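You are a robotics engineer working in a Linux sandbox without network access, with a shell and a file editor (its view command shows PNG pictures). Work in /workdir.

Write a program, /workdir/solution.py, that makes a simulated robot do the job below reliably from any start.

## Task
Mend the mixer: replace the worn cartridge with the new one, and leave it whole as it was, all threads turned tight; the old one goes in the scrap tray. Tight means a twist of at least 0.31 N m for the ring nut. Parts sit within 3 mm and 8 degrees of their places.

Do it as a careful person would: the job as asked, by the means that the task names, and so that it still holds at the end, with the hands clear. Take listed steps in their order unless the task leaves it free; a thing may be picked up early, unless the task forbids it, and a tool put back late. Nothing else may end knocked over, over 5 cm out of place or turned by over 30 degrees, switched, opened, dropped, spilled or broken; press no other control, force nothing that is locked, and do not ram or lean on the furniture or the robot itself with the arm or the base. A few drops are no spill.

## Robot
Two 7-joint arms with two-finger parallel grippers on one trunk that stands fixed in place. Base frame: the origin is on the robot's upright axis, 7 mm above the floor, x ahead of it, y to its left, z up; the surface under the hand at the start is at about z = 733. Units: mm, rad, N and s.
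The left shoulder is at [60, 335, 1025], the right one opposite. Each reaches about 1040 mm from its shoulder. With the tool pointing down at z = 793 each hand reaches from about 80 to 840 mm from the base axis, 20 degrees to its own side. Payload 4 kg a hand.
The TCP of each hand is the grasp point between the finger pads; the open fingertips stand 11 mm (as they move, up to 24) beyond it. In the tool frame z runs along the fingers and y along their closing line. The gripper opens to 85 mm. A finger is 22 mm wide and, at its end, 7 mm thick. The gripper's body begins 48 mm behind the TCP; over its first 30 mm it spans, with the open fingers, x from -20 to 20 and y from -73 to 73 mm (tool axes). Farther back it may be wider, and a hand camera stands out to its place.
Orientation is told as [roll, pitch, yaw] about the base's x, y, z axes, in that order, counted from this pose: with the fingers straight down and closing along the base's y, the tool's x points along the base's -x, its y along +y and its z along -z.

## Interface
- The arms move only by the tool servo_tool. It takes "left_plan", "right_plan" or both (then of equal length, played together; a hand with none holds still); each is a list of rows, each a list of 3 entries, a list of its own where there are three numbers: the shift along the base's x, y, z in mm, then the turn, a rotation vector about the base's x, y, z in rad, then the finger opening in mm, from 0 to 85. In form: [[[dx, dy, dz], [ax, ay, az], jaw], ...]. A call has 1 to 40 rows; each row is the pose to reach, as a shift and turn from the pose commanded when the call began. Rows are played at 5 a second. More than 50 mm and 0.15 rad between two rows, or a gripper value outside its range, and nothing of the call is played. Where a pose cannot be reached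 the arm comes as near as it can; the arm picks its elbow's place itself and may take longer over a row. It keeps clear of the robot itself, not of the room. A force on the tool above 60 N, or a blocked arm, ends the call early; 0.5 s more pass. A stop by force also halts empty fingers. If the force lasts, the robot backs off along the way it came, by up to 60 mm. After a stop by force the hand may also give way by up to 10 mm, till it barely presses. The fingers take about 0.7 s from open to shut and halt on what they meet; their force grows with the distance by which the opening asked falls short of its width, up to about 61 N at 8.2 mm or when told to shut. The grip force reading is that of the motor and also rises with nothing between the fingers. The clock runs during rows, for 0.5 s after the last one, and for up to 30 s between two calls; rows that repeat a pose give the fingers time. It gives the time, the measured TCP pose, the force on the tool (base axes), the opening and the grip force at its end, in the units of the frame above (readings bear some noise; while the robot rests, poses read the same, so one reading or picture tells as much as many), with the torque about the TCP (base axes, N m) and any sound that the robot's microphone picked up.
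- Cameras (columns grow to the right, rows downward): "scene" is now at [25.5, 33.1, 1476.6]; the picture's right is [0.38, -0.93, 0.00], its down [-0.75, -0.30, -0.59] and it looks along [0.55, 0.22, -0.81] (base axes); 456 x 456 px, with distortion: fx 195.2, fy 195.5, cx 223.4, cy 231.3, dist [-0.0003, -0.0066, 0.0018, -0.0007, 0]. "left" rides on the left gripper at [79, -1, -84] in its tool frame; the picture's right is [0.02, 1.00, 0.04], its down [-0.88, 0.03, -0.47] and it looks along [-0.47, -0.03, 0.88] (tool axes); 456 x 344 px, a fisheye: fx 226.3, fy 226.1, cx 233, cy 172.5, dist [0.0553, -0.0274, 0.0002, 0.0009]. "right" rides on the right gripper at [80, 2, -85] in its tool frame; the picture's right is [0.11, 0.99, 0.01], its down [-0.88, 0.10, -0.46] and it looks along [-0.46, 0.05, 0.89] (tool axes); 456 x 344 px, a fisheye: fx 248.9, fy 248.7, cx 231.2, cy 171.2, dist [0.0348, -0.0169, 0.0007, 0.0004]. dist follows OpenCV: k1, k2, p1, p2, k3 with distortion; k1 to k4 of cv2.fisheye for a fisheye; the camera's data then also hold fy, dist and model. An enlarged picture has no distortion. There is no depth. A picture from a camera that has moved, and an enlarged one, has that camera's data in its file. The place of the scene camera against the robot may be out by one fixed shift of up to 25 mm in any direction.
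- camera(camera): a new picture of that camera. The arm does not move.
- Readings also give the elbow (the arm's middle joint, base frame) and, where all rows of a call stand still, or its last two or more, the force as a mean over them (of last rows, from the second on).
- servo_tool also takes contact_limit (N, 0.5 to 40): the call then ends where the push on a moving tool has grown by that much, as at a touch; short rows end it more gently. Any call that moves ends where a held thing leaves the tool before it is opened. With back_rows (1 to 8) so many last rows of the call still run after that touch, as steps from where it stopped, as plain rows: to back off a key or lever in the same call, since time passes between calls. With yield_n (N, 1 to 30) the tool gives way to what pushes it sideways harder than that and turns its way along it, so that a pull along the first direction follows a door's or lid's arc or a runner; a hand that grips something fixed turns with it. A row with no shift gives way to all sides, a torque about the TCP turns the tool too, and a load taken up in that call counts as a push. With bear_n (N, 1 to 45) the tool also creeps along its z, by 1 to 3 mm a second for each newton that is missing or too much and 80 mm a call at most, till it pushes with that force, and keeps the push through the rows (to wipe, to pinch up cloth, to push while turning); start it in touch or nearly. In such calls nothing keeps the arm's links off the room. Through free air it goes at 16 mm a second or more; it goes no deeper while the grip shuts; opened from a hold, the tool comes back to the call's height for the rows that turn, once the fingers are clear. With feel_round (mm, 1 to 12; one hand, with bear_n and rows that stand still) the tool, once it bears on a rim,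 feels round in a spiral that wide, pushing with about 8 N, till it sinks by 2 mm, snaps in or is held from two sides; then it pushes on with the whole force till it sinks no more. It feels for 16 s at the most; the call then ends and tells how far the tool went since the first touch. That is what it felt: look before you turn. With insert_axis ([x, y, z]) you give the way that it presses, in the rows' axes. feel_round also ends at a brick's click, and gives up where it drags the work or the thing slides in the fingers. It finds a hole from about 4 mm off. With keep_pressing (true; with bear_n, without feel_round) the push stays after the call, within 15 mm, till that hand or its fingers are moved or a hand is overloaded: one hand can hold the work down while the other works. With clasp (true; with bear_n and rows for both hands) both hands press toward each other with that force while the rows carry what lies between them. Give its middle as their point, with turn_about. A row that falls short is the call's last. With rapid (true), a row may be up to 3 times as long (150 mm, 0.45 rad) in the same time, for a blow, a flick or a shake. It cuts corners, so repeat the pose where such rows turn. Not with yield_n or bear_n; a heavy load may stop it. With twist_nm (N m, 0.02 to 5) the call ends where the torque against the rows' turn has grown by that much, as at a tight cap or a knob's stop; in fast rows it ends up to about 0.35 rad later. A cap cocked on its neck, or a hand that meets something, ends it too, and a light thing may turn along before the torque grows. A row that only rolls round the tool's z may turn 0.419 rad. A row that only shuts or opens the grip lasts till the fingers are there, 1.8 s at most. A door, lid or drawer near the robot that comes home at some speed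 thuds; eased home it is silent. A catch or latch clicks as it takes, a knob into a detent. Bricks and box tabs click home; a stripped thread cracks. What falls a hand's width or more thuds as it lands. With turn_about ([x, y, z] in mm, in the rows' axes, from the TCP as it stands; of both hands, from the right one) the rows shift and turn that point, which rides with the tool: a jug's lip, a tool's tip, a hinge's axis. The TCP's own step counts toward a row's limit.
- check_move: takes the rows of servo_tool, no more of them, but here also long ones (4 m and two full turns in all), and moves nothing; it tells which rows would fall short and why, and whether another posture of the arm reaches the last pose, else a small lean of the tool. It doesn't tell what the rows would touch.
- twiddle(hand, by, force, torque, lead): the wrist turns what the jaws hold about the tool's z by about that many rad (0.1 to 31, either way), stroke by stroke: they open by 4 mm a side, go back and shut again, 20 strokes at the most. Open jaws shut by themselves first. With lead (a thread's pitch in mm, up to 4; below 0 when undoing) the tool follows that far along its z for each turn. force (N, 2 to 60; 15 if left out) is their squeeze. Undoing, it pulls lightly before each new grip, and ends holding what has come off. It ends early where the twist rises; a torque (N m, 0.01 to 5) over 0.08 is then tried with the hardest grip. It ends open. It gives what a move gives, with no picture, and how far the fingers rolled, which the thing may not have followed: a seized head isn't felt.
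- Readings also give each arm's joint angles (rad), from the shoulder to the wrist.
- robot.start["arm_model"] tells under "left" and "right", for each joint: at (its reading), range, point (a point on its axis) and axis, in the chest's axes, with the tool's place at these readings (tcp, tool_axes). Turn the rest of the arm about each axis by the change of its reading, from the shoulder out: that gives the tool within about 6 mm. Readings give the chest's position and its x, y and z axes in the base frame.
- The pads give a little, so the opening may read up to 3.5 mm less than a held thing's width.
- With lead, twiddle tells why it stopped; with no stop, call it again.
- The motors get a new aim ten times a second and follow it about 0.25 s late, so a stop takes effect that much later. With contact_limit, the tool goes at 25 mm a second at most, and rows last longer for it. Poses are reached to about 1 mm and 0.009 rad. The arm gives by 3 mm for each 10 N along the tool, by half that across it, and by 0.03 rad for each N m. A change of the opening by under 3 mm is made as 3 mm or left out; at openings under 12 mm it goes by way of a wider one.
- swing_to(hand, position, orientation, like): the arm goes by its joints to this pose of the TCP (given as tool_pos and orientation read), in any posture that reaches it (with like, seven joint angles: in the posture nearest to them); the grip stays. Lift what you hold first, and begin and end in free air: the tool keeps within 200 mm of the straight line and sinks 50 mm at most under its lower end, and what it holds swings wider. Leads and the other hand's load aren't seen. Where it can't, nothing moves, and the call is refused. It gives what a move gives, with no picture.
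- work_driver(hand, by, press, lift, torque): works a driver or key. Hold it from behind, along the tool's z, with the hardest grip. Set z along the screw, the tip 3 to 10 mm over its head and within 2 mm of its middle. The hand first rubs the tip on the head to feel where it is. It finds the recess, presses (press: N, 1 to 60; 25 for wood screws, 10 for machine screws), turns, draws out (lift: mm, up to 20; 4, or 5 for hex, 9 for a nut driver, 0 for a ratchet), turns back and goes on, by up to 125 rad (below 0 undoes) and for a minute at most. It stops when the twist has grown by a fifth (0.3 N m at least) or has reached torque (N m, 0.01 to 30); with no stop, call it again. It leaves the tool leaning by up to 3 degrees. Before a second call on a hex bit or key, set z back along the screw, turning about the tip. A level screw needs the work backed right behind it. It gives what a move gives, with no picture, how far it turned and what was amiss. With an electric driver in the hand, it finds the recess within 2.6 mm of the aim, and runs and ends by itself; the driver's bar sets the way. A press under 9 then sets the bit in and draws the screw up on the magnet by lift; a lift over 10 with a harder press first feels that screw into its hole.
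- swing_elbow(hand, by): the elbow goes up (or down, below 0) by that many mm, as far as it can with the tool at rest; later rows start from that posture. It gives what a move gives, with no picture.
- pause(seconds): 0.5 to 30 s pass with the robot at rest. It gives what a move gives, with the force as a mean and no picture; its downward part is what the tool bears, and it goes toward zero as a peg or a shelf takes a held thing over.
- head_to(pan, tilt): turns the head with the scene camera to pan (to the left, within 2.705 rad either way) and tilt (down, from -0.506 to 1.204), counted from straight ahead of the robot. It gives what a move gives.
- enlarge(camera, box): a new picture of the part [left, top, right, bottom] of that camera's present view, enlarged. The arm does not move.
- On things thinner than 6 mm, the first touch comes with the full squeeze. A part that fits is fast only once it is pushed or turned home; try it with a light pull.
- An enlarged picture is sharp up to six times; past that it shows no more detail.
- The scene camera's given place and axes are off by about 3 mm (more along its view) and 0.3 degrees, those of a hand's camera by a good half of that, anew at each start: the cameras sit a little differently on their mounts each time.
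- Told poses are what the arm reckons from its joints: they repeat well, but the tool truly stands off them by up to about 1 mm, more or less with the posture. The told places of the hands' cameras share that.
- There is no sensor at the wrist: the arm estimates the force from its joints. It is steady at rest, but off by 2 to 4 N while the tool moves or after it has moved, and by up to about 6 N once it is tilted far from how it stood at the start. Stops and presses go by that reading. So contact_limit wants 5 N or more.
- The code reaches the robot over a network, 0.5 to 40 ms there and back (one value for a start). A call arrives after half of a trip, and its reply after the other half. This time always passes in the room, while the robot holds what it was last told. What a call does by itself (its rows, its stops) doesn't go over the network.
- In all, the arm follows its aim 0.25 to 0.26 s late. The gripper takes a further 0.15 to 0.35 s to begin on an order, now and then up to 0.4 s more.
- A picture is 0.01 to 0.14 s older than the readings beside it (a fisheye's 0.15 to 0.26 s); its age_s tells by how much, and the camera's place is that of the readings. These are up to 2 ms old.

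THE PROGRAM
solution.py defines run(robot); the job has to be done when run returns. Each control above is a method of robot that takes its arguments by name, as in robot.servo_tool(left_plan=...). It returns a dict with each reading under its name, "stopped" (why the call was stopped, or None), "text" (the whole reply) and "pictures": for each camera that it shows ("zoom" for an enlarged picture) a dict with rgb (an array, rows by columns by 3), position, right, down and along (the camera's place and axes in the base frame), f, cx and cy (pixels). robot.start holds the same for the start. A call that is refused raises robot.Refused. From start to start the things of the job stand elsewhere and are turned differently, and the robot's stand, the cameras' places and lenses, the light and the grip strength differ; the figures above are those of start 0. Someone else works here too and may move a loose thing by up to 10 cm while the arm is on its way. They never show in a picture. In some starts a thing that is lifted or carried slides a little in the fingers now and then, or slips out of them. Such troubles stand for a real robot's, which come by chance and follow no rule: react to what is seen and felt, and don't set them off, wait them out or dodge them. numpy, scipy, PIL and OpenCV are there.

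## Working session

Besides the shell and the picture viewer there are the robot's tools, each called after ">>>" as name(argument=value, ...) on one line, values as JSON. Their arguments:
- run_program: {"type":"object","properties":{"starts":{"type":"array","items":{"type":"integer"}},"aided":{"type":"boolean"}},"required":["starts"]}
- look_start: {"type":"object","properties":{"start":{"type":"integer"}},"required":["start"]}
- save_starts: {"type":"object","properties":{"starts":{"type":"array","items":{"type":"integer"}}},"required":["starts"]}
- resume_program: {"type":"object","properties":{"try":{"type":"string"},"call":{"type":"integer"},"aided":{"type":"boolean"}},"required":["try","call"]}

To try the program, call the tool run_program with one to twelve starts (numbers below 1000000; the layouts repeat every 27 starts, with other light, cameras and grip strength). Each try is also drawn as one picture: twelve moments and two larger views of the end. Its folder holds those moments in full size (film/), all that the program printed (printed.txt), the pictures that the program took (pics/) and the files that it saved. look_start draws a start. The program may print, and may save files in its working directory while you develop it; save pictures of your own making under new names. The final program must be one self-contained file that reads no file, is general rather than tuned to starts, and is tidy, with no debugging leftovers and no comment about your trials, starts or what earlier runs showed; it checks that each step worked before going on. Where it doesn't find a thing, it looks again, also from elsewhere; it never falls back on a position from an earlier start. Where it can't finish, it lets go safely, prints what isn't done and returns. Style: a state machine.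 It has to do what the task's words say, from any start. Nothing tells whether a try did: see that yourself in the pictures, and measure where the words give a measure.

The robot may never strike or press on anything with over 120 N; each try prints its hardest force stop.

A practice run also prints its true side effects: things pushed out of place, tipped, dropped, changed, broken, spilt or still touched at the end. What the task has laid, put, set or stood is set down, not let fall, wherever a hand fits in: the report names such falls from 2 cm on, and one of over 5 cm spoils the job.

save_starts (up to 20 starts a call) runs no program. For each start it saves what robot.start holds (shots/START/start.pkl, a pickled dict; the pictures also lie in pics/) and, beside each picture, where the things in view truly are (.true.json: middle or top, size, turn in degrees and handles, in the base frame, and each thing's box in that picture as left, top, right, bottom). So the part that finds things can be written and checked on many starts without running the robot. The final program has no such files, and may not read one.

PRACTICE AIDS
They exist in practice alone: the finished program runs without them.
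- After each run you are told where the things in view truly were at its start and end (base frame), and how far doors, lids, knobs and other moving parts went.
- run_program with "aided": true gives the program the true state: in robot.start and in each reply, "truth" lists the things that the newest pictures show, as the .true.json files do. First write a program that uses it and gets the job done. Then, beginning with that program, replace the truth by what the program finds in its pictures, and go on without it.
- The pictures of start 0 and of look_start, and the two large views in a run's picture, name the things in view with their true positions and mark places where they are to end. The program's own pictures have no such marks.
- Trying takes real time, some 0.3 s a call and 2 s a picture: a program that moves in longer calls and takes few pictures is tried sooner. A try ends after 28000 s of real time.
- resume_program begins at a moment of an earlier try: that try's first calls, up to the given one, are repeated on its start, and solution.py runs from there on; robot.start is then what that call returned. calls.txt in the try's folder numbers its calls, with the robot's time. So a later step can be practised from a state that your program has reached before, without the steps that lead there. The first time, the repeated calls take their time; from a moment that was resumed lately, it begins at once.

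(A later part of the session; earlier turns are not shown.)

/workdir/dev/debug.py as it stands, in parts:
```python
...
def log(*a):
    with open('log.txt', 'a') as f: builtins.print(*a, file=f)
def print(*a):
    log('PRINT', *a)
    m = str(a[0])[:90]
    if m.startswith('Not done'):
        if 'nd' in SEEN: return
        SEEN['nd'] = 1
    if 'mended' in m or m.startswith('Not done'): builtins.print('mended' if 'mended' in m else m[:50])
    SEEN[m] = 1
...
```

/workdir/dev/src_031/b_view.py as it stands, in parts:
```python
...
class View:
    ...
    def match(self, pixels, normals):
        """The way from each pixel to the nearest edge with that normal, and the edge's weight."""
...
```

```bash
cd /workdir; cat story.py | head -40; python story.py 035 2>&1 | cut -c1-220 | head -120
```

```text
import sys,re,glob
# compact story of a run: drops with true landing, states, setbacks
for run in sys.argv[1:]:
  for d in sorted(glob.glob(f'/workdir/runs/{run}*')):
    L=open(d+'/log.txt').read().split('\n'); T={}; out=[]; last=None
    for l in L:
        m=re.match(r' +T (.*?) \[(.*?)\] (\S+) (\S+)',l)
        if m: T[m.group(1).replace('mixer ','')]=(m.group(2).replace('.0','').replace(' ',''),m.group(4))
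        m=re.match(r'== (\w+) (.*) call (\d+)',l)
        if m:
            st,part,c=m.groups()
            if st=='inspect': out.append(f'insp@{c}{T.get(part)}'.replace("'",''))
            elif st=='hand_over': out.append(f'HAND@{c}')
            elif st=='nudge': out.append(f'NUDGE@{c}')
        if l.startswith('DROPPED'): out.append('\n  DROP '+l[8:]+str(T.get(l[8:])).replace("'",''))
        if l.startswith('PRINT Setback'):
            t=l[17:].replace('the ','').replace(part,'~')[:58]
            if 'RECOVER' in t or 'slipped' not in t: out.append('"' if t==last else f'[{t}@{c}]')
            last=t
        if l.startswith('PRINT The') and 'twist' in l: out.append('Tz'+l[-9:-5])
        if 'Traceback' in l: out.append('CRASH')
    print(d.split('/')[-1],' '.join(out))
035_start135 
  DROP lever(615,260,748, 180) insp@56(615,260,748, 180) HAND@77 
  DROP stop ring(576,349,737, 180) insp@130(576,349,737, 180) [INSPECT: ~ is not seen from close by@130] insp@145(576,349,737, 180) 
  DROP dome cover(524,441,743, 0) insp@203(524,441,743, 0) 
  DROP ring nut(719,200,740, 180) insp@289(719,200,740, 180) HAND@309 
  DROP worn cartridge(637,417,875, 0) insp@377(637,417,875, 0) [SCRAP: stopped in row 9 (left hand): held thing left tool;@399] insp@410(560,320,749, 90) [PICK_UP: no hand gets at ~@419] insp@426(560,320,749, 90) " insp@
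  DROP new cartridge(788,419,749, 90) insp@549(788,419,749, 90) HAND@572
035_start142 
  DROP lever(524,-590,761, 180) insp@53(524,-590,761, 180) HAND@75 
  DROP stop ring(522,-400,750, 0) insp@130(522,-400,750, 0) 
  DROP dome cover(706,-173,756, 180) insp@193(706,-173,756, 180) HAND@216 
  DROP ring nut(553,-189,769, 90) insp@310(553,-189,769, 90) HAND@335 [LIFT: ~ sits too tight for this grip@370] " [TAKE_OFF: fingers miss ~@440] " " " [LIFT: ~ sits too tight for this grip@476] " " [LOST: LOST@611]
035_start144 
  DROP lever(404,207,756, 180) insp@55(404,207,756, 180) HAND@77 
  DROP stop ring(515,191,745, 0) insp@131(515,191,745, 0) 
  DROP dome cover(483,557,751, 180) insp@193(483,557,751, 180) [INSPECT: ~ is not seen from close by@193] insp@212(483,557,751, 180) " insp@238(483,557,751, 180) " insp@255(483,557,751, 180) " insp@292(483,557,751, 180) 
  DROP ring nut(524,200,747, 180) insp@429(524,200,747, 180) HAND@451 
  DROP worn cartridge(705,-26,757, 90) insp@516(705,-26,757, 90) 
  DROP new cartridge(464,196,758, 90) insp@583(464,196,758, 90) HAND@604
035_start145 
  DROP lever(638,277,767, 120) insp@64(638,277,767, 120) [PICK_UP: no hand gets at ~@72] insp@79(638,277,767, 120) [INSPECT: ~ is not seen from close by@79] insp@105(638,277,767, 120) [PICK_UP: no hand gets at ~@116] ins
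  DROP stop ring(569,420,747, 0) insp@254(569,420,747, 0) 
  DROP dome cover(501,344,753, 180) insp@310(501,344,753, 180) HAND@332 
  DROP ring nut(541,240,749, 0) insp@413(541,240,749, 0) [LIFT: ~ sits too tight for this grip@451] 
  DROP worn cartridge(813,282,758, 90) insp@532(813,281,758, 90) [SCRAP: arm cannot follow way@555] insp@579(727,151,762, 90) [PICK_UP: ~ is not seen where it should be@618] insp@636(596,265,779, 0) 
  DROP new cartridge(581,214,759, 90) insp@669(581,214,759, 90) HAND@692 insp@744(429,-135,779, 0)
035_start146 
  DROP lever(554,-56,762, 6) insp@69(554,-56,762, 6) [INSPECT: ~ is not seen from close by@69] insp@89(554,-56,762, 6) 
  DROP stop ring(547,185,745, 0) insp@145(547,185,745, 0) 
  DROP dome cover(650,135,821, 0) insp@206(650,135,821, 0) [INSPECT: ~ is not seen from close by@206] insp@226(650,135,821, 0) " insp@246(650,135,821, 0) " insp@264(650,135,821, 0) " insp@283(650,135,821, 0) " insp@298(6
  DROP ring nut(646,165,818, 180) insp@422(646,165,818, 180) HAND@445 [PARK: hand fell short of its goal@466] " " " " " " " [LOST: LOST@509] 
  DROP worn cartridge(566,32,758, 90) insp@541(566,32,758, 90) 
  DROP new cartridge(697,-73,756, 90) insp@612(697,-73,756, 90) HAND@638
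035_start147 
  DROP lever(601,19,748, 180) insp@54(601,19,748, 180) [INSPECT: ~ is not seen from close by@54] insp@75(601,19,748, 180) " insp@92(601,19,748, 180) " insp@109(601,19,748, 180) HAND@132 
  DROP stop ring(615,242,737, 0) insp@185(615,242,737, 0) 
  DROP dome cover(590,72,743, 180) insp@242(590,72,743, 180) HAND@264 
  DROP ring nut(649,144,744, 13) insp@356(649,144,744, 13) 
  DROP worn cartridge(785,104,748, 90) insp@428(785,104,748, 90) [SCRAP: stopped in row 4 (left hand): arm was blocked (hand@451] insp@485(708,-170,753, 90) [SCRAP: arm cannot follow way@508] insp@539(707,-169,753, 90) 
  DROP new cartridge(651,128,752, 87) insp@610(651,128,752, 87) HAND@633
035_start148 
  DROP lever(439,245,745, 0) insp@58(439,245,745, 0) 
  DROP stop ring(572,132,739, 159) insp@110(572,132,739, 159) 
  DROP dome cover(628,139,834, 0) insp@166(628,139,834, 0) insp@198(628,139,834, 0) [INSPECT: ~ is not seen from close by@198] insp@215(628,139,834, 0) [INSPECT: arm cannot follow way@215] insp@228(628,139,834, 0) [INSPE
035_start163 
  DROP lever(615,-114,768, 90) insp@54(615,-114,768, 90) HAND@78 
  DROP stop ring(551,173,752, 180) insp@131(551,173,752, 180) 
  DROP dome cover(583,81,758, 0) insp@205(583,81,758, 0) 
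  DROP ring nut(360,1374,122, 83) [FIND: ~ is not found@286] " " " " " " " [LOST: LOST@756] 
  DROP worn cartridge(696,7,783, 0) insp@792(696,7,783, 0) 
  DROP new cartridge(709,-4,763, 90) insp@862(709,-4,763, 90) HAND@887
035_start164 
  DROP lever(661,114,763, 180) insp@55(661,114,763, 180) HAND@77 
  DROP stop ring(680,267,925, 0) insp@134(680,267,925, 0) 
  DROP dome cover(694,260,856, 0) insp@201(694,260,856, 0) [PICK_UP: no hand gets at ~@211] insp@219(694,260,856, 0) 
  DROP ring nut(694,260,853, 0) insp@311(694,260,853, 0) HAND@335 
  DROP worn cartridge(694,258,857, 0) insp@400(694,258,857, 0) [PICK_UP: ~ is not seen where it should be@440] insp@457(571,103,784, 0) [FIT: stopped in row 5 (left hand): held thing left tool; c@479] insp@490(571,103,78
035_start165 
  DROP lever(662,-16,758, 180) insp@56(662,-16,758, 180) HAND@81 
  DROP stop ring(450,191,748, 0) insp@152(450,191,748, 0) 
  DROP dome cover(579,120,914, 1) insp@205(579,120,914, 1) HAND@227 
  DROP ring nut(680,75,913, 0) insp@318(680,75,913, 0) HAND@340 
  DROP worn cartridge(610,-115,770, 79) insp@408(610,-115,770, 79) [PICK_UP: no hand gets at ~@416] insp@423(610,-115,770, 79) " insp@439(610,-115,770, 79) " insp@456(610,-115,770, 79) " insp@472(610,-115,770, 79) " insp
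  DROP new cartridge(588,86,759, 90) insp@565(588,86,759, 90) HAND@587
035_start166 [PARK: stopped in row 6 (left hand): held thing left tool; @41] insp@51(516,189,759, 180) HAND@73 insp@103(508,147,759, 0) [INSPECT: ~ is not seen from close by@103] insp@119(508,147,759, 0) " insp@144(508,1
  DROP stop ring(467,220,748, 180) insp@261(467,220,748, 180) 
  DROP dome cover(600,230,847, 0) insp@316(600,230,847, 0) 
  DROP ring nut(600,230,845, 0) insp@408(600,230,845, 0) [PICK_UP: fingers meet something over ~@417] insp@433(600,230,845, 0) HAND@456 [HAND_OVER: stopped in row 13 (left hand): held thing left @456] insp@471(600,230,84
  DROP worn cartridge(600,229,848, 0) insp@655(600,229,848, 0) [PICK_UP: no hand gets at ~@664] insp@671(600,229,848, 0) " insp@689(600,229,848, 0) " insp@707(600,229,848, 0) " insp@722(600,229,848, 0) " insp@738(600,229
035_start167 
  DROP lever(561,40,750, 180) insp@55(561,40,750, 180) HAND@79 
  DROP stop ring(527,31,739, 0) insp@130(527,31,739, 0) 
  DROP dome cover(566,209,745, 180) insp@186(566,209,745, 180) HAND@208 
  DROP ring nut(516,199,741, 0) insp@295(516,199,741, 0) 
  DROP worn cartridge(612,-112,750, 90) insp@361(612,-112,750, 90) [PICK_UP: no hand gets at ~@372] insp@379(612,-112,750, 90) " insp@397(612,-112,750, 90) " insp@416(612,-112,750, 90) " insp@434(612,-112,750, 90) " insp
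  DROP new cartridge(478,131,751, 90) insp@527(478,131,751, 90) HAND@550
```

```bash
cd /workdir; ls runs/035_start135 | grep -v fit_ | head; grep -n "STOP" runs/035_start135/log.txt | grep -v "touch\|contact" | cut -c1-260 | head; echo; awk '/^ #/{ for(i=1;i<=NF;i++) if($i=="F"){ m=sqrt($(i+1)^2+$(i+2)^2+$(i+3)^2); if(m>12) print substr($0,1,230)} }' runs/035_start135/log.txt | head -40
```

```text
calls.txt
chart.pkl
chart.png
film
film.png
log.txt
pics
printed.txt
solution.py
506: #324 servo l t594.0 9x[1.4 162.0 0.6|0.00 0.00 0.00|85]  -> 456.9 36.8 885.6 | -1.735 1.550 -0.176 F -1.7 -1.6 -3.2 Tz 0.23 gap 84.7 q -0.8 2.1 -1.7 1.9 0.9 0.6 1.2 STOP stopped in row 2 (left hand): the arm was blocked (upper arm {'the left upper arm lea
636: #401 servo l t733.3 9x[-139.7 -151.0 0.0|0.00 -0.00 -0.00|0]  -> 496.2 268.0 947.0 | 0.000 -0.002 1.738 F 1.0 -2.7 -1.6 Tz 0.06 gap 0.0 q 0.0 0.4 -0.2 1.7 0.1 1.1 1.2 STOP stopped in row 9 (left hand): the held thing left the tool;  {'heard': 'thud', 'har

 #243 servo l t427.2 20x[0.0 0.0 4.5|0.00 0.00 2.80|0]  -> 648.7 430.4 855.6 | 0.004 -0.004 -1.804 F 4.5 -1.4 -13.4 Tz 0.01 gap 45.1 q -0.2 0.8 -0.0 1.2 0.0 1.1 -1.2  
 #248 servo l t438.7 20x[0.0 0.0 4.5|0.00 0.00 2.80|0]  -> 648.8 430.4 856.3 | -0.003 -0.002 -1.805 F 3.6 -2.9 -11.4 Tz 0.24 gap 45.8 q -0.5 0.9 -0.6 1.2 0.5 1.2 -1.5  
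 #253 servo l t450.7 20x[0.0 0.0 4.5|0.00 0.00 2.80|0]  -> 648.9 430.8 857.2 | 0.000 0.000 -1.803 F 5.3 -2.5 -12.0 Tz -0.04 gap 45.8 q -0.5 1.0 -0.8 1.2 0.6 1.2 -1.6  
 #624 servo l t1300.5 3x[-0.7 -0.2 -5.0|-0.00 -0.00 0.00|0]  -> 649.1 427.9 888.9 | 0.000 -0.002 1.681 F -4.2 -1.0 17.0 Tz 0.06 gap 23.1 q -0.3 0.8 -0.3 1.1 0.3 1.2 1.5  {'hardest press of base, trunk or arm so far': '68 N', 'stop
 #625 servo l t1301.7 3x[-0.8 -0.2 -5.0|-0.00 0.00 -0.00|0]  -> 648.6 427.8 884.4 | -0.002 -0.004 1.681 F -2.1 -1.2 18.2 Tz 0.09 gap 23.1 q -0.3 0.8 -0.3 1.1 0.3 1.2 1.5  {'hardest press of base, trunk or arm so far': '68 N', 'sto
 #626 servo l t1302.8 3x[-0.4 -0.2 -5.0|-0.00 0.00 -0.00|0]  -> 648.5 427.7 884.2 | -0.004 -0.004 1.680 F -2.9 -0.5 24.7 Tz 0.04 gap 23.1 q -0.3 0.8 -0.3 1.1 0.3 1.2 1.5  {'hardest press of base, trunk or arm so far': '68 N', 'sto
 #627 servo l t1304.0 3x[-0.6 -0.1 -5.0|-0.00 0.00 0.00|0]  -> 649.0 428.2 882.9 | -0.003 0.004 1.683 F -5.4 -0.4 29.7 Tz 0.05 gap 23.1 q -0.3 0.8 -0.3 1.1 0.3 1.2 1.5  {'hardest press of base, trunk or arm so far': '68 N', 'stops
 #628 servo l t1305.1 3x[-1.1 -0.1 -5.0|0.00 0.00 -0.00|0]  -> 648.4 427.9 878.0 | -0.005 0.004 1.677 F -2.3 -1.5 29.6 Tz -0.01 gap 23.1 q -0.3 0.9 -0.3 1.1 0.3 1.2 1.5  {'hardest press of base, trunk or arm so far': '68 N', 'stop
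 #629 servo l t1306.3 3x[-0.5 -0.3 -5.0|0.00 0.00 0.00|0]  -> 648.8 427.7 872.9 | -0.004 -0.003 1.681 F -1.6 0.0 31.1 Tz 0.06 gap 23.1 q -0.3 0.9 -0.3 1.2 0.3 1.2 1.4  {'hardest press of base, trunk or arm so far': '68 N', 'stops 
 #630 servo l t1307.4 3x[-0.3 0.0 -5.0|-0.00 0.00 -0.00|0]  -> 649.1 427.8 868.2 | -0.002 -0.003 1.681 F -2.5 0.0 30.8 Tz 0.15 gap 23.1 q -0.3 0.9 -0.3 1.2 0.3 1.2 1.4  {'hardest press of base, trunk or arm so far': '68 N', 'stops
 #631 servo l t1308.6 3x[-0.5 0.0 -5.0|-0.00 0.00 -0.00|0]  -> 649.1 427.9 867.9 | -0.002 0.000 1.681 F -2.3 -0.9 37.8 Tz 0.07 gap 23.1 q -0.3 0.9 -0.3 1.2 0.3 1.2 1.5  {'hardest press of base, trunk or arm so far': '68 N', 'stops
 #632 servo l t1309.7 3x[-0.5 -0.2 -5.0|-0.00 0.00 -0.00|0]  -> 649.1 428.0 867.8 | -0.004 0.000 1.682 F -4.8 -1.1 43.7 Tz 0.18 gap 23.1 q -0.3 0.9 -0.3 1.2 0.3 1.2 1.5  {'hardest press of base, trunk or arm so far': '68 N', 'stop
 #633 servo l t1310.9 3x[-1.0 -0.2 -4.8|-0.00 0.00 -0.00|0]  -> 649.0 428.0 867.7 | -0.005 0.002 1.681 F -6.7 -1.2 51.3 Tz 0.26 gap 23.1 q -0.3 0.9 -0.3 1.2 0.3 1.2 1.5  {'hardest press of base, trunk or arm so far': '68 N', 'stop
```

```bash
cd /workdir; cat seg.py; grep -n "T scrap\|T tray" runs/035_start135/log.txt | head; cat runs/035_start135/printed.txt | head -20
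```

```text
import sys,re
# seg.py run from to [part-initials for truth]
run,a,b=sys.argv[1],int(sys.argv[2]),int(sys.argv[3]); T=sys.argv[4] if len(sys.argv)>4 else None; n=0
for l in open(f'/workdir/runs/{run}/log.txt'):
    m=re.match(r' #(\d+)',l)
    if m: n=int(m.group(1))
    if not a<=n<=b or re.match(r' #\d+ (enlarge|camera)',l) and 'E' not in sys.argv: continue
    if l.startswith('      T') and not (T and T in l): continue
    l=re.sub(r"\{'stops so far': '\d+'\}|servo | cpu .*|stopped in |\(\w+ hand\)",'',l.rstrip()); l=re.sub(r' +',' ',l).replace('-0.00 ','0 ').replace('0.00 ','0 ')
    if 'Q' not in sys.argv: l=re.sub(r' q( -?\d\.\d){7}','',l)
    print(l[:175])
12:      T scrap tray [511.0, 220.0, 746.0] -85.0 0 [733.0, 759.0]
74:      T scrap tray [486.0, 196.0, 746.0] -85.0 0 [733.0, 759.0]
mended
```

```bash
cd /workdir; python seg.py 035_start135 303 335 X Q | sed "s/{'hardest.*//" | cut -c1-200; grep -n "^324\|^ *324" runs/035_start135/calls.txt | cut -c1-500;  python seg.py 035_start135 28 58 "tray" Q | cut -c1-170 | grep -v "fit \|stance"
```

```text
 fit see_part sup 0.65 d [ 0.14 -0.55 0.72] deg [-0.06 -1.16 -0.17] at [719.73 201.4 748.77] yaw -1.1
 #304 l t553.9 3x[0.0 0.0 -5.0|0 0 0.00|62] -> 720.0 202.2 785.5 | 0.002 0.004 3.122 F 1.5 -1.0 -0.3 Tz 0.05 gap 62.3 q -0.1 1.3 -1.1 0.8 1.1 1.4 -0.6
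 #305 l t555.6 6x[-0.2 -0.1 -26.5|0 0 0.00|62] {'contact_limit': 10} -> 719.2 201.6 759.0 | 0.002 0.004 3.124 F 1.6 -1.5 -2.4 Tz 0.05 gap 62.3 q -0.1 1.4 -1.1 0.8 1.1 1.4 -0.6
 fit see_part sup 0.52 d [-0.13 0.27 -1.39] deg [ 0.23 -0.23 0.08] at [719.57 201.64 747.38] yaw -1.0
 #307 l t558.1 2x[0.0 0.0 0.0|0 0 0.00|0] -> 719.5 201.5 759.6 | 0.005 -0.002 3.124 F 2.5 -1.0 -1.9 Tz 0.03 gap 45.8 q -0.1 1.4 -1.1 0.8 1.1 1.4 -0.6
== lift ring nut call 307 t 558.1
 #308 l t560.4 9x[0.0 0.0 53.0|0 0 0.00|0] -> 719.6 201.6 812.6 | 0.007 -0.004 3.122 F 0.5 -2.0 -3.4 Tz -0.09 gap 45.8 q -0.1 1.3 -1.1 0.8 1.0 1.5 -0.6
 likelier see_held 0.52 0.53
 slid [-0.3 0.4 -0.6] [-0. 2. -0.]
== choose ring nut call 309 t 560.4
== hand_over ring nut call 309 t 560.4
 #311 l t562.6 6x[0.0 0.0 70.9|0 0 0.00|0] -> 719.7 202.2 883.7 | 0.005 -0.004 3.122 F 2.3 -1.2 -1.5 Tz 0.01 gap 45.8 q -0.1 1.2 -1.2 0.7 1.0 1.6 -0.5
 #312 l t566.8 18x[-259.7 -166.2 -0.3|0 0 -1.56|0] -> 460.0 35.9 882.7 | 0.002 0.003 1.574 F 2.8 -0.6 -0.7 Tz 0.04 gap 45.5 q -0.0 1.1 -1.4 1.6 1.1 1.5 0.1
 #313 l t571.0 18x[-0.0 -0.0 0.2|-1.59 0 -0.00|0] -> 460.9 35.6 885.1 | -1.387 1.550 0.175 F -2.3 -0.6 -4.8 Tz 0.3 gap 45.5 q -0.8 2.1 -1.7 1.9 0.9 0.6 1.1 {'the left upper ar
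 #315 r t577.3 25x[15.5 318.7 0.0|0 0 2.20|85] -> 460.3 -220.7 1083.1 | -0.002 -0.002 3.140 F 1.0 -2.3 -1.3 Tz -0.01 gap 85.0 q -0.1 0.3 -0.5 1.4 0.1 1.5 -0.4 {'the left upper
 #316 r t579.7 9x[-0.1 0.3 -199.9|0 0 0.00|85] -> 459.2 -219.5 882.8 | -0.002 -0.004 3.142 F 1.4 0.9 -1.0 Tz -0.03 gap 85.0 q -0.1 0.5 -0.5 1.8 0.3 0.9 -0.5 {'the left upper a
 #317 r t583.8 18x[0.4 -0.2 0.2|1.57 0 -0.00|85] -> 459.9 -219.6 883.1 | -1.571 0.002 3.140 F 1.1 -1.1 -1.1 Tz 0.17 gap 85.0 q -1.1 1.6 -1.1 1.8 -0.3 1.0 0.6 {'the left upper 
 #318 r t586.0 8x[0.1 169.8 0.0|0 0 0.00|85] -> 460.3 -50.3 883.5 | -1.569 0.002 3.140 F 1.4 -1.5 -0.4 Tz 0.21 gap 85.0 q -0.8 1.7 -1.2 1.9 -0.4 0.5 0.7 {'the left upper arm l
 fit see_part sup 0.69 d [ 0.18 -2.19 -0.42] deg [-0.99 -0.66 -0.42] at [461.1 20.98 884.21] yaw -90.7
 #320 r t587.3 2x[0.9 2.7 0.9|0 0 0.00|85] -> 460.7 -47.1 884.5 | -1.569 0.002 3.140 F 0.7 -2.3 0.0 Tz 0.09 gap 85.0 q -0.8 1.7 -1.2 1.9 -0.4 0.5 0.7 {'the left upper arm lean
 #321 r t589.7 9x[0.2 44.8 -0.1|0 0 0.00|85] {'contact_limit': 12} -> 461.7 -2.2 884.5 | -1.569 0.002 3.140 F 0.2 -1.4 -2.2 Tz -0.03 gap 85.0 q -0.7 1.7 -1.2 1.9 -0.4 0.4 0.7 
 #322 r t591.6 2x[0.0 0.0 0.0|0 0 0.00|0] -> 461.5 -2.6 884.2 | -1.572 0.002 3.140 F -0.4 -3.3 -2.5 Tz 0.21 gap 45.5 q -0.7 1.7 -1.2 1.9 -0.4 0.4 0.7 {'the left upper arm lean
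== separate ring nut call 322 t 591.6
 #323 l t593.2 2x[0.0 0.0 0.0|0 0 0.00|85] -> 460.8 35.2 885.3 | -1.442 1.543 0.122 F -1.9 -1.7 -3.5 Tz 0.29 gap 84.7 q -0.8 2.1 -1.7 1.9 0.9 0.6 1.1 {'the left upper arm lean
 #324 l t594.0 9x[1.4 162.0 0.6|0 0 0.00|85] -> 456.9 36.8 885.6 | -1.735 1.550 -0.176 F -1.7 -1.6 -3.2 Tz 0.23 gap 84.7 q -0.8 2.1 -1.7 1.9 0.9 0.6 1.2 STOP row 2 : the arm w
 #325 r t596.4 9x[0.0 -160.5 0.0|0 0 0.00|0] -> 460.5 -162.3 883.8 | -1.571 0.002 3.140 F 0.6 -0.9 -0.2 Tz 0.29 gap 45.5 q -1.0 1.6 -1.1 1.8 -0.3 0.8 0.7 {'the left upper arm 
 #326 l t600.1 16x[0.0 0.0 0.0|1.57 -0.02 -0.00|85] -> 458.0 36.7 886.0 | 0.002 0.000 1.543 F 0.0 -2.5 -2.2 Tz 0.23 gap 84.7 q 0.1 0.9 -1.1 1.6 0.8 1.2 0.3 {'the left upper ar
 #327 r t603.9 16x[0.0 0.0 0.0|-1.57 0 0.00|0] -> 461.6 -162.1 884.1 | 0.002 0.009 3.138 F 1.7 0.5 -1.0 Tz -0.02 gap 45.5 q 0.2 0.5 -0.3 1.8 0.2 0.9 -0.6 
 #328 l t606.5 10x[0.0 0.0 222.5|0 0 0.00|85] -> 457.1 36.3 1108.0 | 0.002 0.002 1.541 F 2.2 -1.6 -2.5 Tz -0.01 gap 84.7 q 0.1 0.7 -1.2 1.1 0.6 1.8 0.5 
 #329 swing l t610.6 -> 444.2 538.9 1083.4 | -0.003 0.002 1.941 F 1.9 -2.3 -2.0 Tz 0.06 gap 84.7 q -0.5 0.3 -0.0 1.4 0.0 1.5 1.7 
== park ring nut call 329 t 610.6
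 #331 r t612.8 4x[-20.8 23.2 0.0|-0.01 0.01 -0.00|0] -> 440.5 -139.8 884.3 | 0.009 -0.012 3.138 F 1.0 0.8 -1.9 Tz 0.04 gap 45.5 q 0.2 0.5 -0.3 1.8 0.2 0.9 -0.7 
 #332 r t614.8 7x[-0.1 0.0 -102.7|0 0 -0.00|0] -> 439.9 -139.9 780.7 | 0.009 -0.012 3.138 F 1.3 -0.1 0.0 Tz 0.07 gap 45.5 q 0.3 0.7 -0.3 1.9 0.3 0.6 -0.7 
 likelier see_held 0.76 0.75
 slid [-0.1 -0.1 -0.8] [ 0. 0. -0.]
 #334 r t616.3 3x[0.1 0.2 -12.8|0 -0.01 0.00|0] -> 440.6 -139.6 768.6 | 0.003 -0.005 3.138 F 0.1 0.7 0.0 Tz 0.02 gap 45.5 q 0.3 0.7 -0.2 1.9 0.3 0.6 -0.7 
 #335 r t618.0 5x[-0.2 0.0 -17.3|0 0 0.00|0] {'contact_limit': 6.0} -> 441.2 -139.4 756.8 | 0.005 -0.003 3.138 F 2.2 0.9 0.0 Tz -0.04 gap 45.5 q 0.3 0.7 -0.2 1.9 0.3 0.5 -0.8 
324:324 594.0 s servo_tool
 #29 l t46.7 16x[0.1 0.0 0.1|0 0 1.40|85] -> 647.2 427.0 933.8 | 0.002 -0.002 -2.974 F 2.2 -1.5 -3.4 Tz -0.02 gap 85.0 q -0.3 0.8 -0.3 1.1 0.2 1.3 -0.1
 #30 l t50.4 16x[-0.2 0.3 0.1|0 0 1.40|85] -> 647.0 428.5 934.6 | 0.002 -0.003 -1.581 F 0.2 -2.5 -1.7 Tz 0.04 gap 85.0 q -0.2 0.8 0.0 1.1 -0.0 1.3 -1.4
 #31 l t51.4 2x[-0.1 -0.4 -0.3|0 0 0.00|85] -> 646.3 427.2 933.6 | -0.002 0.002 -1.574 F 0.9 -2.0 -1.8 Tz 0.16 gap 85.0 q -0.2 0.8 0.0 1.1 -0.0 1.3 -1.4
== choose lever call 32 t 51.4
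== take_off lever call 32 t 51.4
 #34 l t60.8 17x[0.9 0.6 0.0|0 0 -1.52|68] -> 647.3 428.2 933.8 | -0.004 0.002 -3.093 F 3.0 -1.6 -2.6 Tz -0.1 gap 68.2 q -0.3 0.8 -0.3 1.1 0.3 1.3 -0.0
 #35 l t64.7 17x[1.0 0.6 -0.0|0 0 -1.51|68] -> 648.9 428.5 934.1 | 0.002 0.000 1.679 F 1.1 -0.5 -2.7 Tz 0.04 gap 68.2 q -0.4 0.9 -0.7 1.0 0.5 1.4 1.3
 #36 l t65.9 3x[-0.2 0.1 -15.1|0 0 -0.00|68] -> 648.2 428.7 918.2 | 0.002 0.000 1.681 F 1.1 -0.6 -1.3 Tz 0.06 gap 68.2 q -0.5 0.9 -0.7 1.1 0.5 1.3 1.3
 likelier see_mounted 0.72 0.62
 #38 l t67.8 3x[0.3 -1.0 -5.0|0 0 -0.00|68] -> 648.6 428.1 913.6 | 0.002 0.000 1.681 F 0.5 -1.4 -1.6 Tz 0.15 gap 68.2 q -0.5 0.9 -0.7 1.1 0.5 1.3 1.3
 #39 l t69.8 7x[-0.0 -0.2 -34.3|0 0 -0.00|68] {'contact_limit': 10} -> 648.7 427.3 879.4 | 0.002 0.000 1.672 F 1.6 -3.0 -1.8 Tz 0.17 gap 68.2 q -0.5 0.9 -0.6 1.1 0.5 1.3 
 #40 l t71.8 2x[0.0 0.0 0.0|0 0 0.00|0] -> 648.4 427.2 879.2 | -0.004 -0.002 1.672 F 1.2 -1.5 -2.8 Tz 0.05 gap 51.4 q -0.5 0.9 -0.6 1.1 0.5 1.2 1.3
== lift lever call 40 t 71.8
 #41 l t74.0 8x[0.0 0.0 40.0|0 0 0.00|0] {'contact_limit': 6.0} -> 648.7 427.5 919.7 | -0.004 0.000 1.670 F 0.8 -1.7 -5.4 Tz 0.09 gap 51.4 q -0.5 0.9 -0.7 1.1 0.5 1.3 1.3
 #42 l t74.7 1x[0.0 0.0 0.0|0 0 0.00|0] -> 648.8 427.6 919.7 | -0.004 0.000 1.670 F 0.6 -1.9 -5.4 Tz 0.08 gap 51.4 q -0.5 0.9 -0.7 1.1 0.5 1.3 1.3
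 likelier see_held 0.65 0.65
 slid [ 1. 0.2 -0.8] [ 0. -0. 0.]
== choose lever call 43 t 74.7
 #44 l t76.4 3x[0.0 0.0 12.0|0 0 0.00|0] -> 648.6 427.0 931.8 | -0.004 0.000 1.670 F 1.9 -2.0 -6.3 Tz 0.05 gap 51.4 q -0.4 0.9 -0.7 1.1 0.5 1.4 1.3
 #45 l t78.3 7x[-128.6 -10.0 -0.3|0.06 0 -0.00|0] -> 519.7 417.6 931.6 | -0.005 -0.065 1.670 F 0.3 -0.5 -4.3 Tz 0.13 gap 51.4 q -0.6 0.6 -0.7 1.6 0.5 1.1 1.2
DROP lever 184
 #46 l t79.9 2x[0.0 0.0 0.0|0 0 0.00|85] -> 519.8 417.5 931.6 | -0.005 -0.065 1.669 F 0.6 -1.3 -2.2 Tz 0.21 gap 85.0 q -0.6 0.6 -0.7 1.6 0.5 1.1 1.2 {'heard': 'thud'}
 T scrap tray [486.0, 196.0, 746.0] -85.0 0 [733.0, 759.0]
 #47 l t80.8 2x[0.0 0.0 0.0|0 0 0.00|85] -> 519.8 417.6 931.6 | -0.005 -0.065 1.669 F 0.7 -1.4 -2.1 Tz 0.19 gap 85.0 q -0.6 0.6 -0.7 1.6 0.5 1.1 1.2
DROPPED lever
 #48 l t82.2 4x[0.0 0.0 30.0|0 0 0.00|85] -> 520.0 417.8 961.2 | -0.005 -0.065 1.669 F 0.5 -0.2 -3.0 Tz 0.12 gap 85.0 q -0.6 0.6 -0.7 1.6 0.5 1.2 1.3
PRINT Setback in PARK: the lever slipped out of the fingers
== recover lever call 48 t 82.2
 #49 l t83.9 2x[0.0 0.0 0.0|0 0 0.00|0] -> 520.0 417.8 961.1 | -0.005 -0.064 1.670 F 0.5 -0.2 -3.0 Tz 0.11 gap 0.0 q -0.6 0.6 -0.7 1.6 0.5 1.2 1.3
 #50 l t85.6 2x[0.0 0.0 0.0|0 0 0.00|68] -> 520.0 417.8 961.1 | -0.005 -0.064 1.670 F 0.6 -0.3 -3.0 Tz 0.1 gap 67.5 q -0.6 0.6 -0.7 1.6 0.5 1.2 1.3
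== find lever call 50 t 85.6
 #52 l t87.6 7x[0.0 0.0 111.8|0 0 0.00|85] -> 519.9 417.9 1073.3 | -0.005 -0.064 1.669 F 1.8 -0.8 -3.2 Tz 0.06 gap 85.0 q -0.6 0.5 -0.8 1.3 0.4 1.5 1.4
 #53 l t88.6 2x[0.1 2.6 -0.1|-0.06 0 0.02|85] -> 519.9 419.5 1072.6 | -0.002 0.002 1.693 F 1.9 -1.7 -4.4 Tz 0.09 gap 85.0 q -0.6 0.5 -0.8 1.3 0.3 1.5 1.4
 #54 l t89.5 2x[0.1 0.4 0.3|0 0 0.00|85] -> 520.3 420.2 1073.0 | -0.002 0.002 1.693 F 1.6 -0.7 -3.2 Tz -0.03 gap 85.0 q -0.6 0.5 -0.8 1.3 0.3 1.5 1.4
== inspect lever call 56 t 89.5
 #58 l t98.7 9x[67.2 -176.6 0.0|0 0 -0.06|85] -> 587.8 244.2 1072.5 | 0.004 0.002 1.637 F 0.6 -1.6 -3.2 Tz 0.09 gap 85.0 q -0.2 0.7 -0.7 1.0 0.4 1.6 1.1
```

```bash
cd /workdir; cat > elbows.py <<'E'
import sys,re,glob,collections
# max q2 per state
res=collections.defaultdict(list)
for run in sys.argv[1:]:
  for d in sorted(glob.glob(f'/workdir/runs/{run}*')):
    st=None; best={}
    for l in open(d+'/log.txt'):
        m=re.match(r'== (\w+) (.*) call (\d+)',l)
        if m:
            for k,v in best.items(): res[st].append((v[0],d[-12:],k,v[1],v[2],v[3]))
            st=m.group(1); best={}; prev={}
        m=re.match(r' #(\d+) \w+ (\w) .* q((?: -?\d\.\d){7})',l)
        if m:
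            q=[float(x) for x in m.group(3).split()]; k=m.group(2)
            if k not in best or q[1]>best[k][0]: best[k]=(q[1],m.group(1),q[2],prev.get(k))
            prev[k]=q[2]
for st,v in res.items():
    v.sort(key=lambda x:-x[0]); print(st,len(v),' '.join(f'{x[0]}({x[1][-3:]}{x[2]}#{x[3]} q3 {x[5]}>{x[4]})' for x in v[:14 if st=='hand_over' else 3]))
E
python elbows.py 032 033 034 035
```

```text
prepare 72 0.5(115l#5 q3 None>0.1) 0.5(121l#5 q3 None>-1.8) 0.5(166l#5 q3 None>-1.9)
survey 72 1.0(108l#20 q3 -0.7>-0.6) 1.0(111l#15 q3 -0.2>-0.2) 1.0(112l#19 q3 -0.8>-0.7)
measure 37 1.2(111l#26 q3 -0.2>-0.2) 1.2(165l#26 q3 -0.2>-0.2) 1.1(116l#25 q3 -0.2>-0.2)
take_off 218 1.5(111l#222 q3 -1.5>-1.5) 1.4(t82l#239 q3 -1.4>-1.3) 1.4(t82l#264 q3 None>-1.4)
lift 405 1.5(111l#227 q3 None>-1.4) 1.5(t82l#279 q3 -1.4>-1.4) 1.4(t82l#241 q3 None>-1.3)
park 172 1.3(147l#383 q3 -1.3>-1.3) 1.2(t82l#420 q3 None>1.0) 1.1(108l#70 q3 -0.6>-0.6)
unscrew 35 1.2(108l#114 q3 -0.4>-1.2) 1.2(111l#117 q3 0.2>-0.8) 1.2(112l#120 q3 -0.6>-1.4)
scrap 34 1.5(147l#461 q3 -1.1>-1.1) 1.4(112l#188 q3 -1.4>-1.3) 1.4(113l#188 q3 -1.5>-1.4)
pick_up 247 1.4(114r#348 q3 1.4>1.4) 1.4(141r#197 q3 1.3>1.2) 1.4(135l#305 q3 -1.1>-1.1)
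fit 127 1.3(112l#258 q3 -1.6>-1.5) 1.3(114r#398 q3 1.6>1.5) 1.3(116l#223 q3 -1.2>-1.2)
let_go 123 1.3(114r#456 q3 None>-1.4) 1.3(116l#233 q3 None>-1.2) 1.2(108l#218 q3 None>-1.3)
screw 23 1.3(112l#259 q3 None>-1.5) 1.3(113l#262 q3 -1.3>-1.4) 1.3(114r#399 q3 None>1.5)
snap 15 1.1(111l#480 q3 None>0.6) 1.1(115r#333 q3 None>-1.0) 1.1(116l#330 q3 None>0.6)
recover 192 1.5(147l#470 q3 None>0.2) 1.3(146r#274 q3 None>-0.1) 1.3(166r#129 q3 None>0.6)
find 174 1.2(147l#422 q3 -1.2>-1.3) 1.2(165l#312 q3 -0.8>-0.8) 1.1(135l#282 q3 -1.2>-1.4)
inspect 175 1.4(145l#536 q3 -1.1>-1.0) 1.4(147l#431 q3 -1.2>-1.2) 1.3(135l#292 q3 -1.2>-1.3)
hand_over 72 2.1(121l#181 q3 -1.3>-1.6) 2.1(140l#277 q3 -1.3>-1.6) 2.1(135l#313 q3 -1.4>-1.7) 2.1(144l#455 q3 -1.2>-1.6) 2.1(146l#450 q3 -1.3>-1.6) 2.1(164l#339 q3 -1.3>-1.7) 2.1(166r#546 q3 -1.1>-1.6) 2.0(135l#81 q3 -0.7>-1.4) 2.0(147l#136 q3 -0.8>-1.5) 2.0(165l#344 q3 -0.8>-1.5) 1.9(114r#78 q3 -0.4>-1.4) 1.9(114r#141 q3 -0.5>-1.4) 1.9(164l#81 q3 -0.7>-1.5) 1.8(142r#80 q3 -0.4>-1.4)
separate 73 2.1(121l#192 q3 None>-1.6) 2.1(140l#288 q3 None>-1.6) 2.1(135l#323 q3 None>-1.7)
choose 66 1.2(163l#855 q3 -0.5>-0.5) 1.2(165l#301 q3 None>-0.6) 1.2(167l#351 q3 -1.3>-1.4)
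give_up 2 0.7(146r#509 q3 None>0.3) 0.6(142r#612 q3 None>0.4)
```

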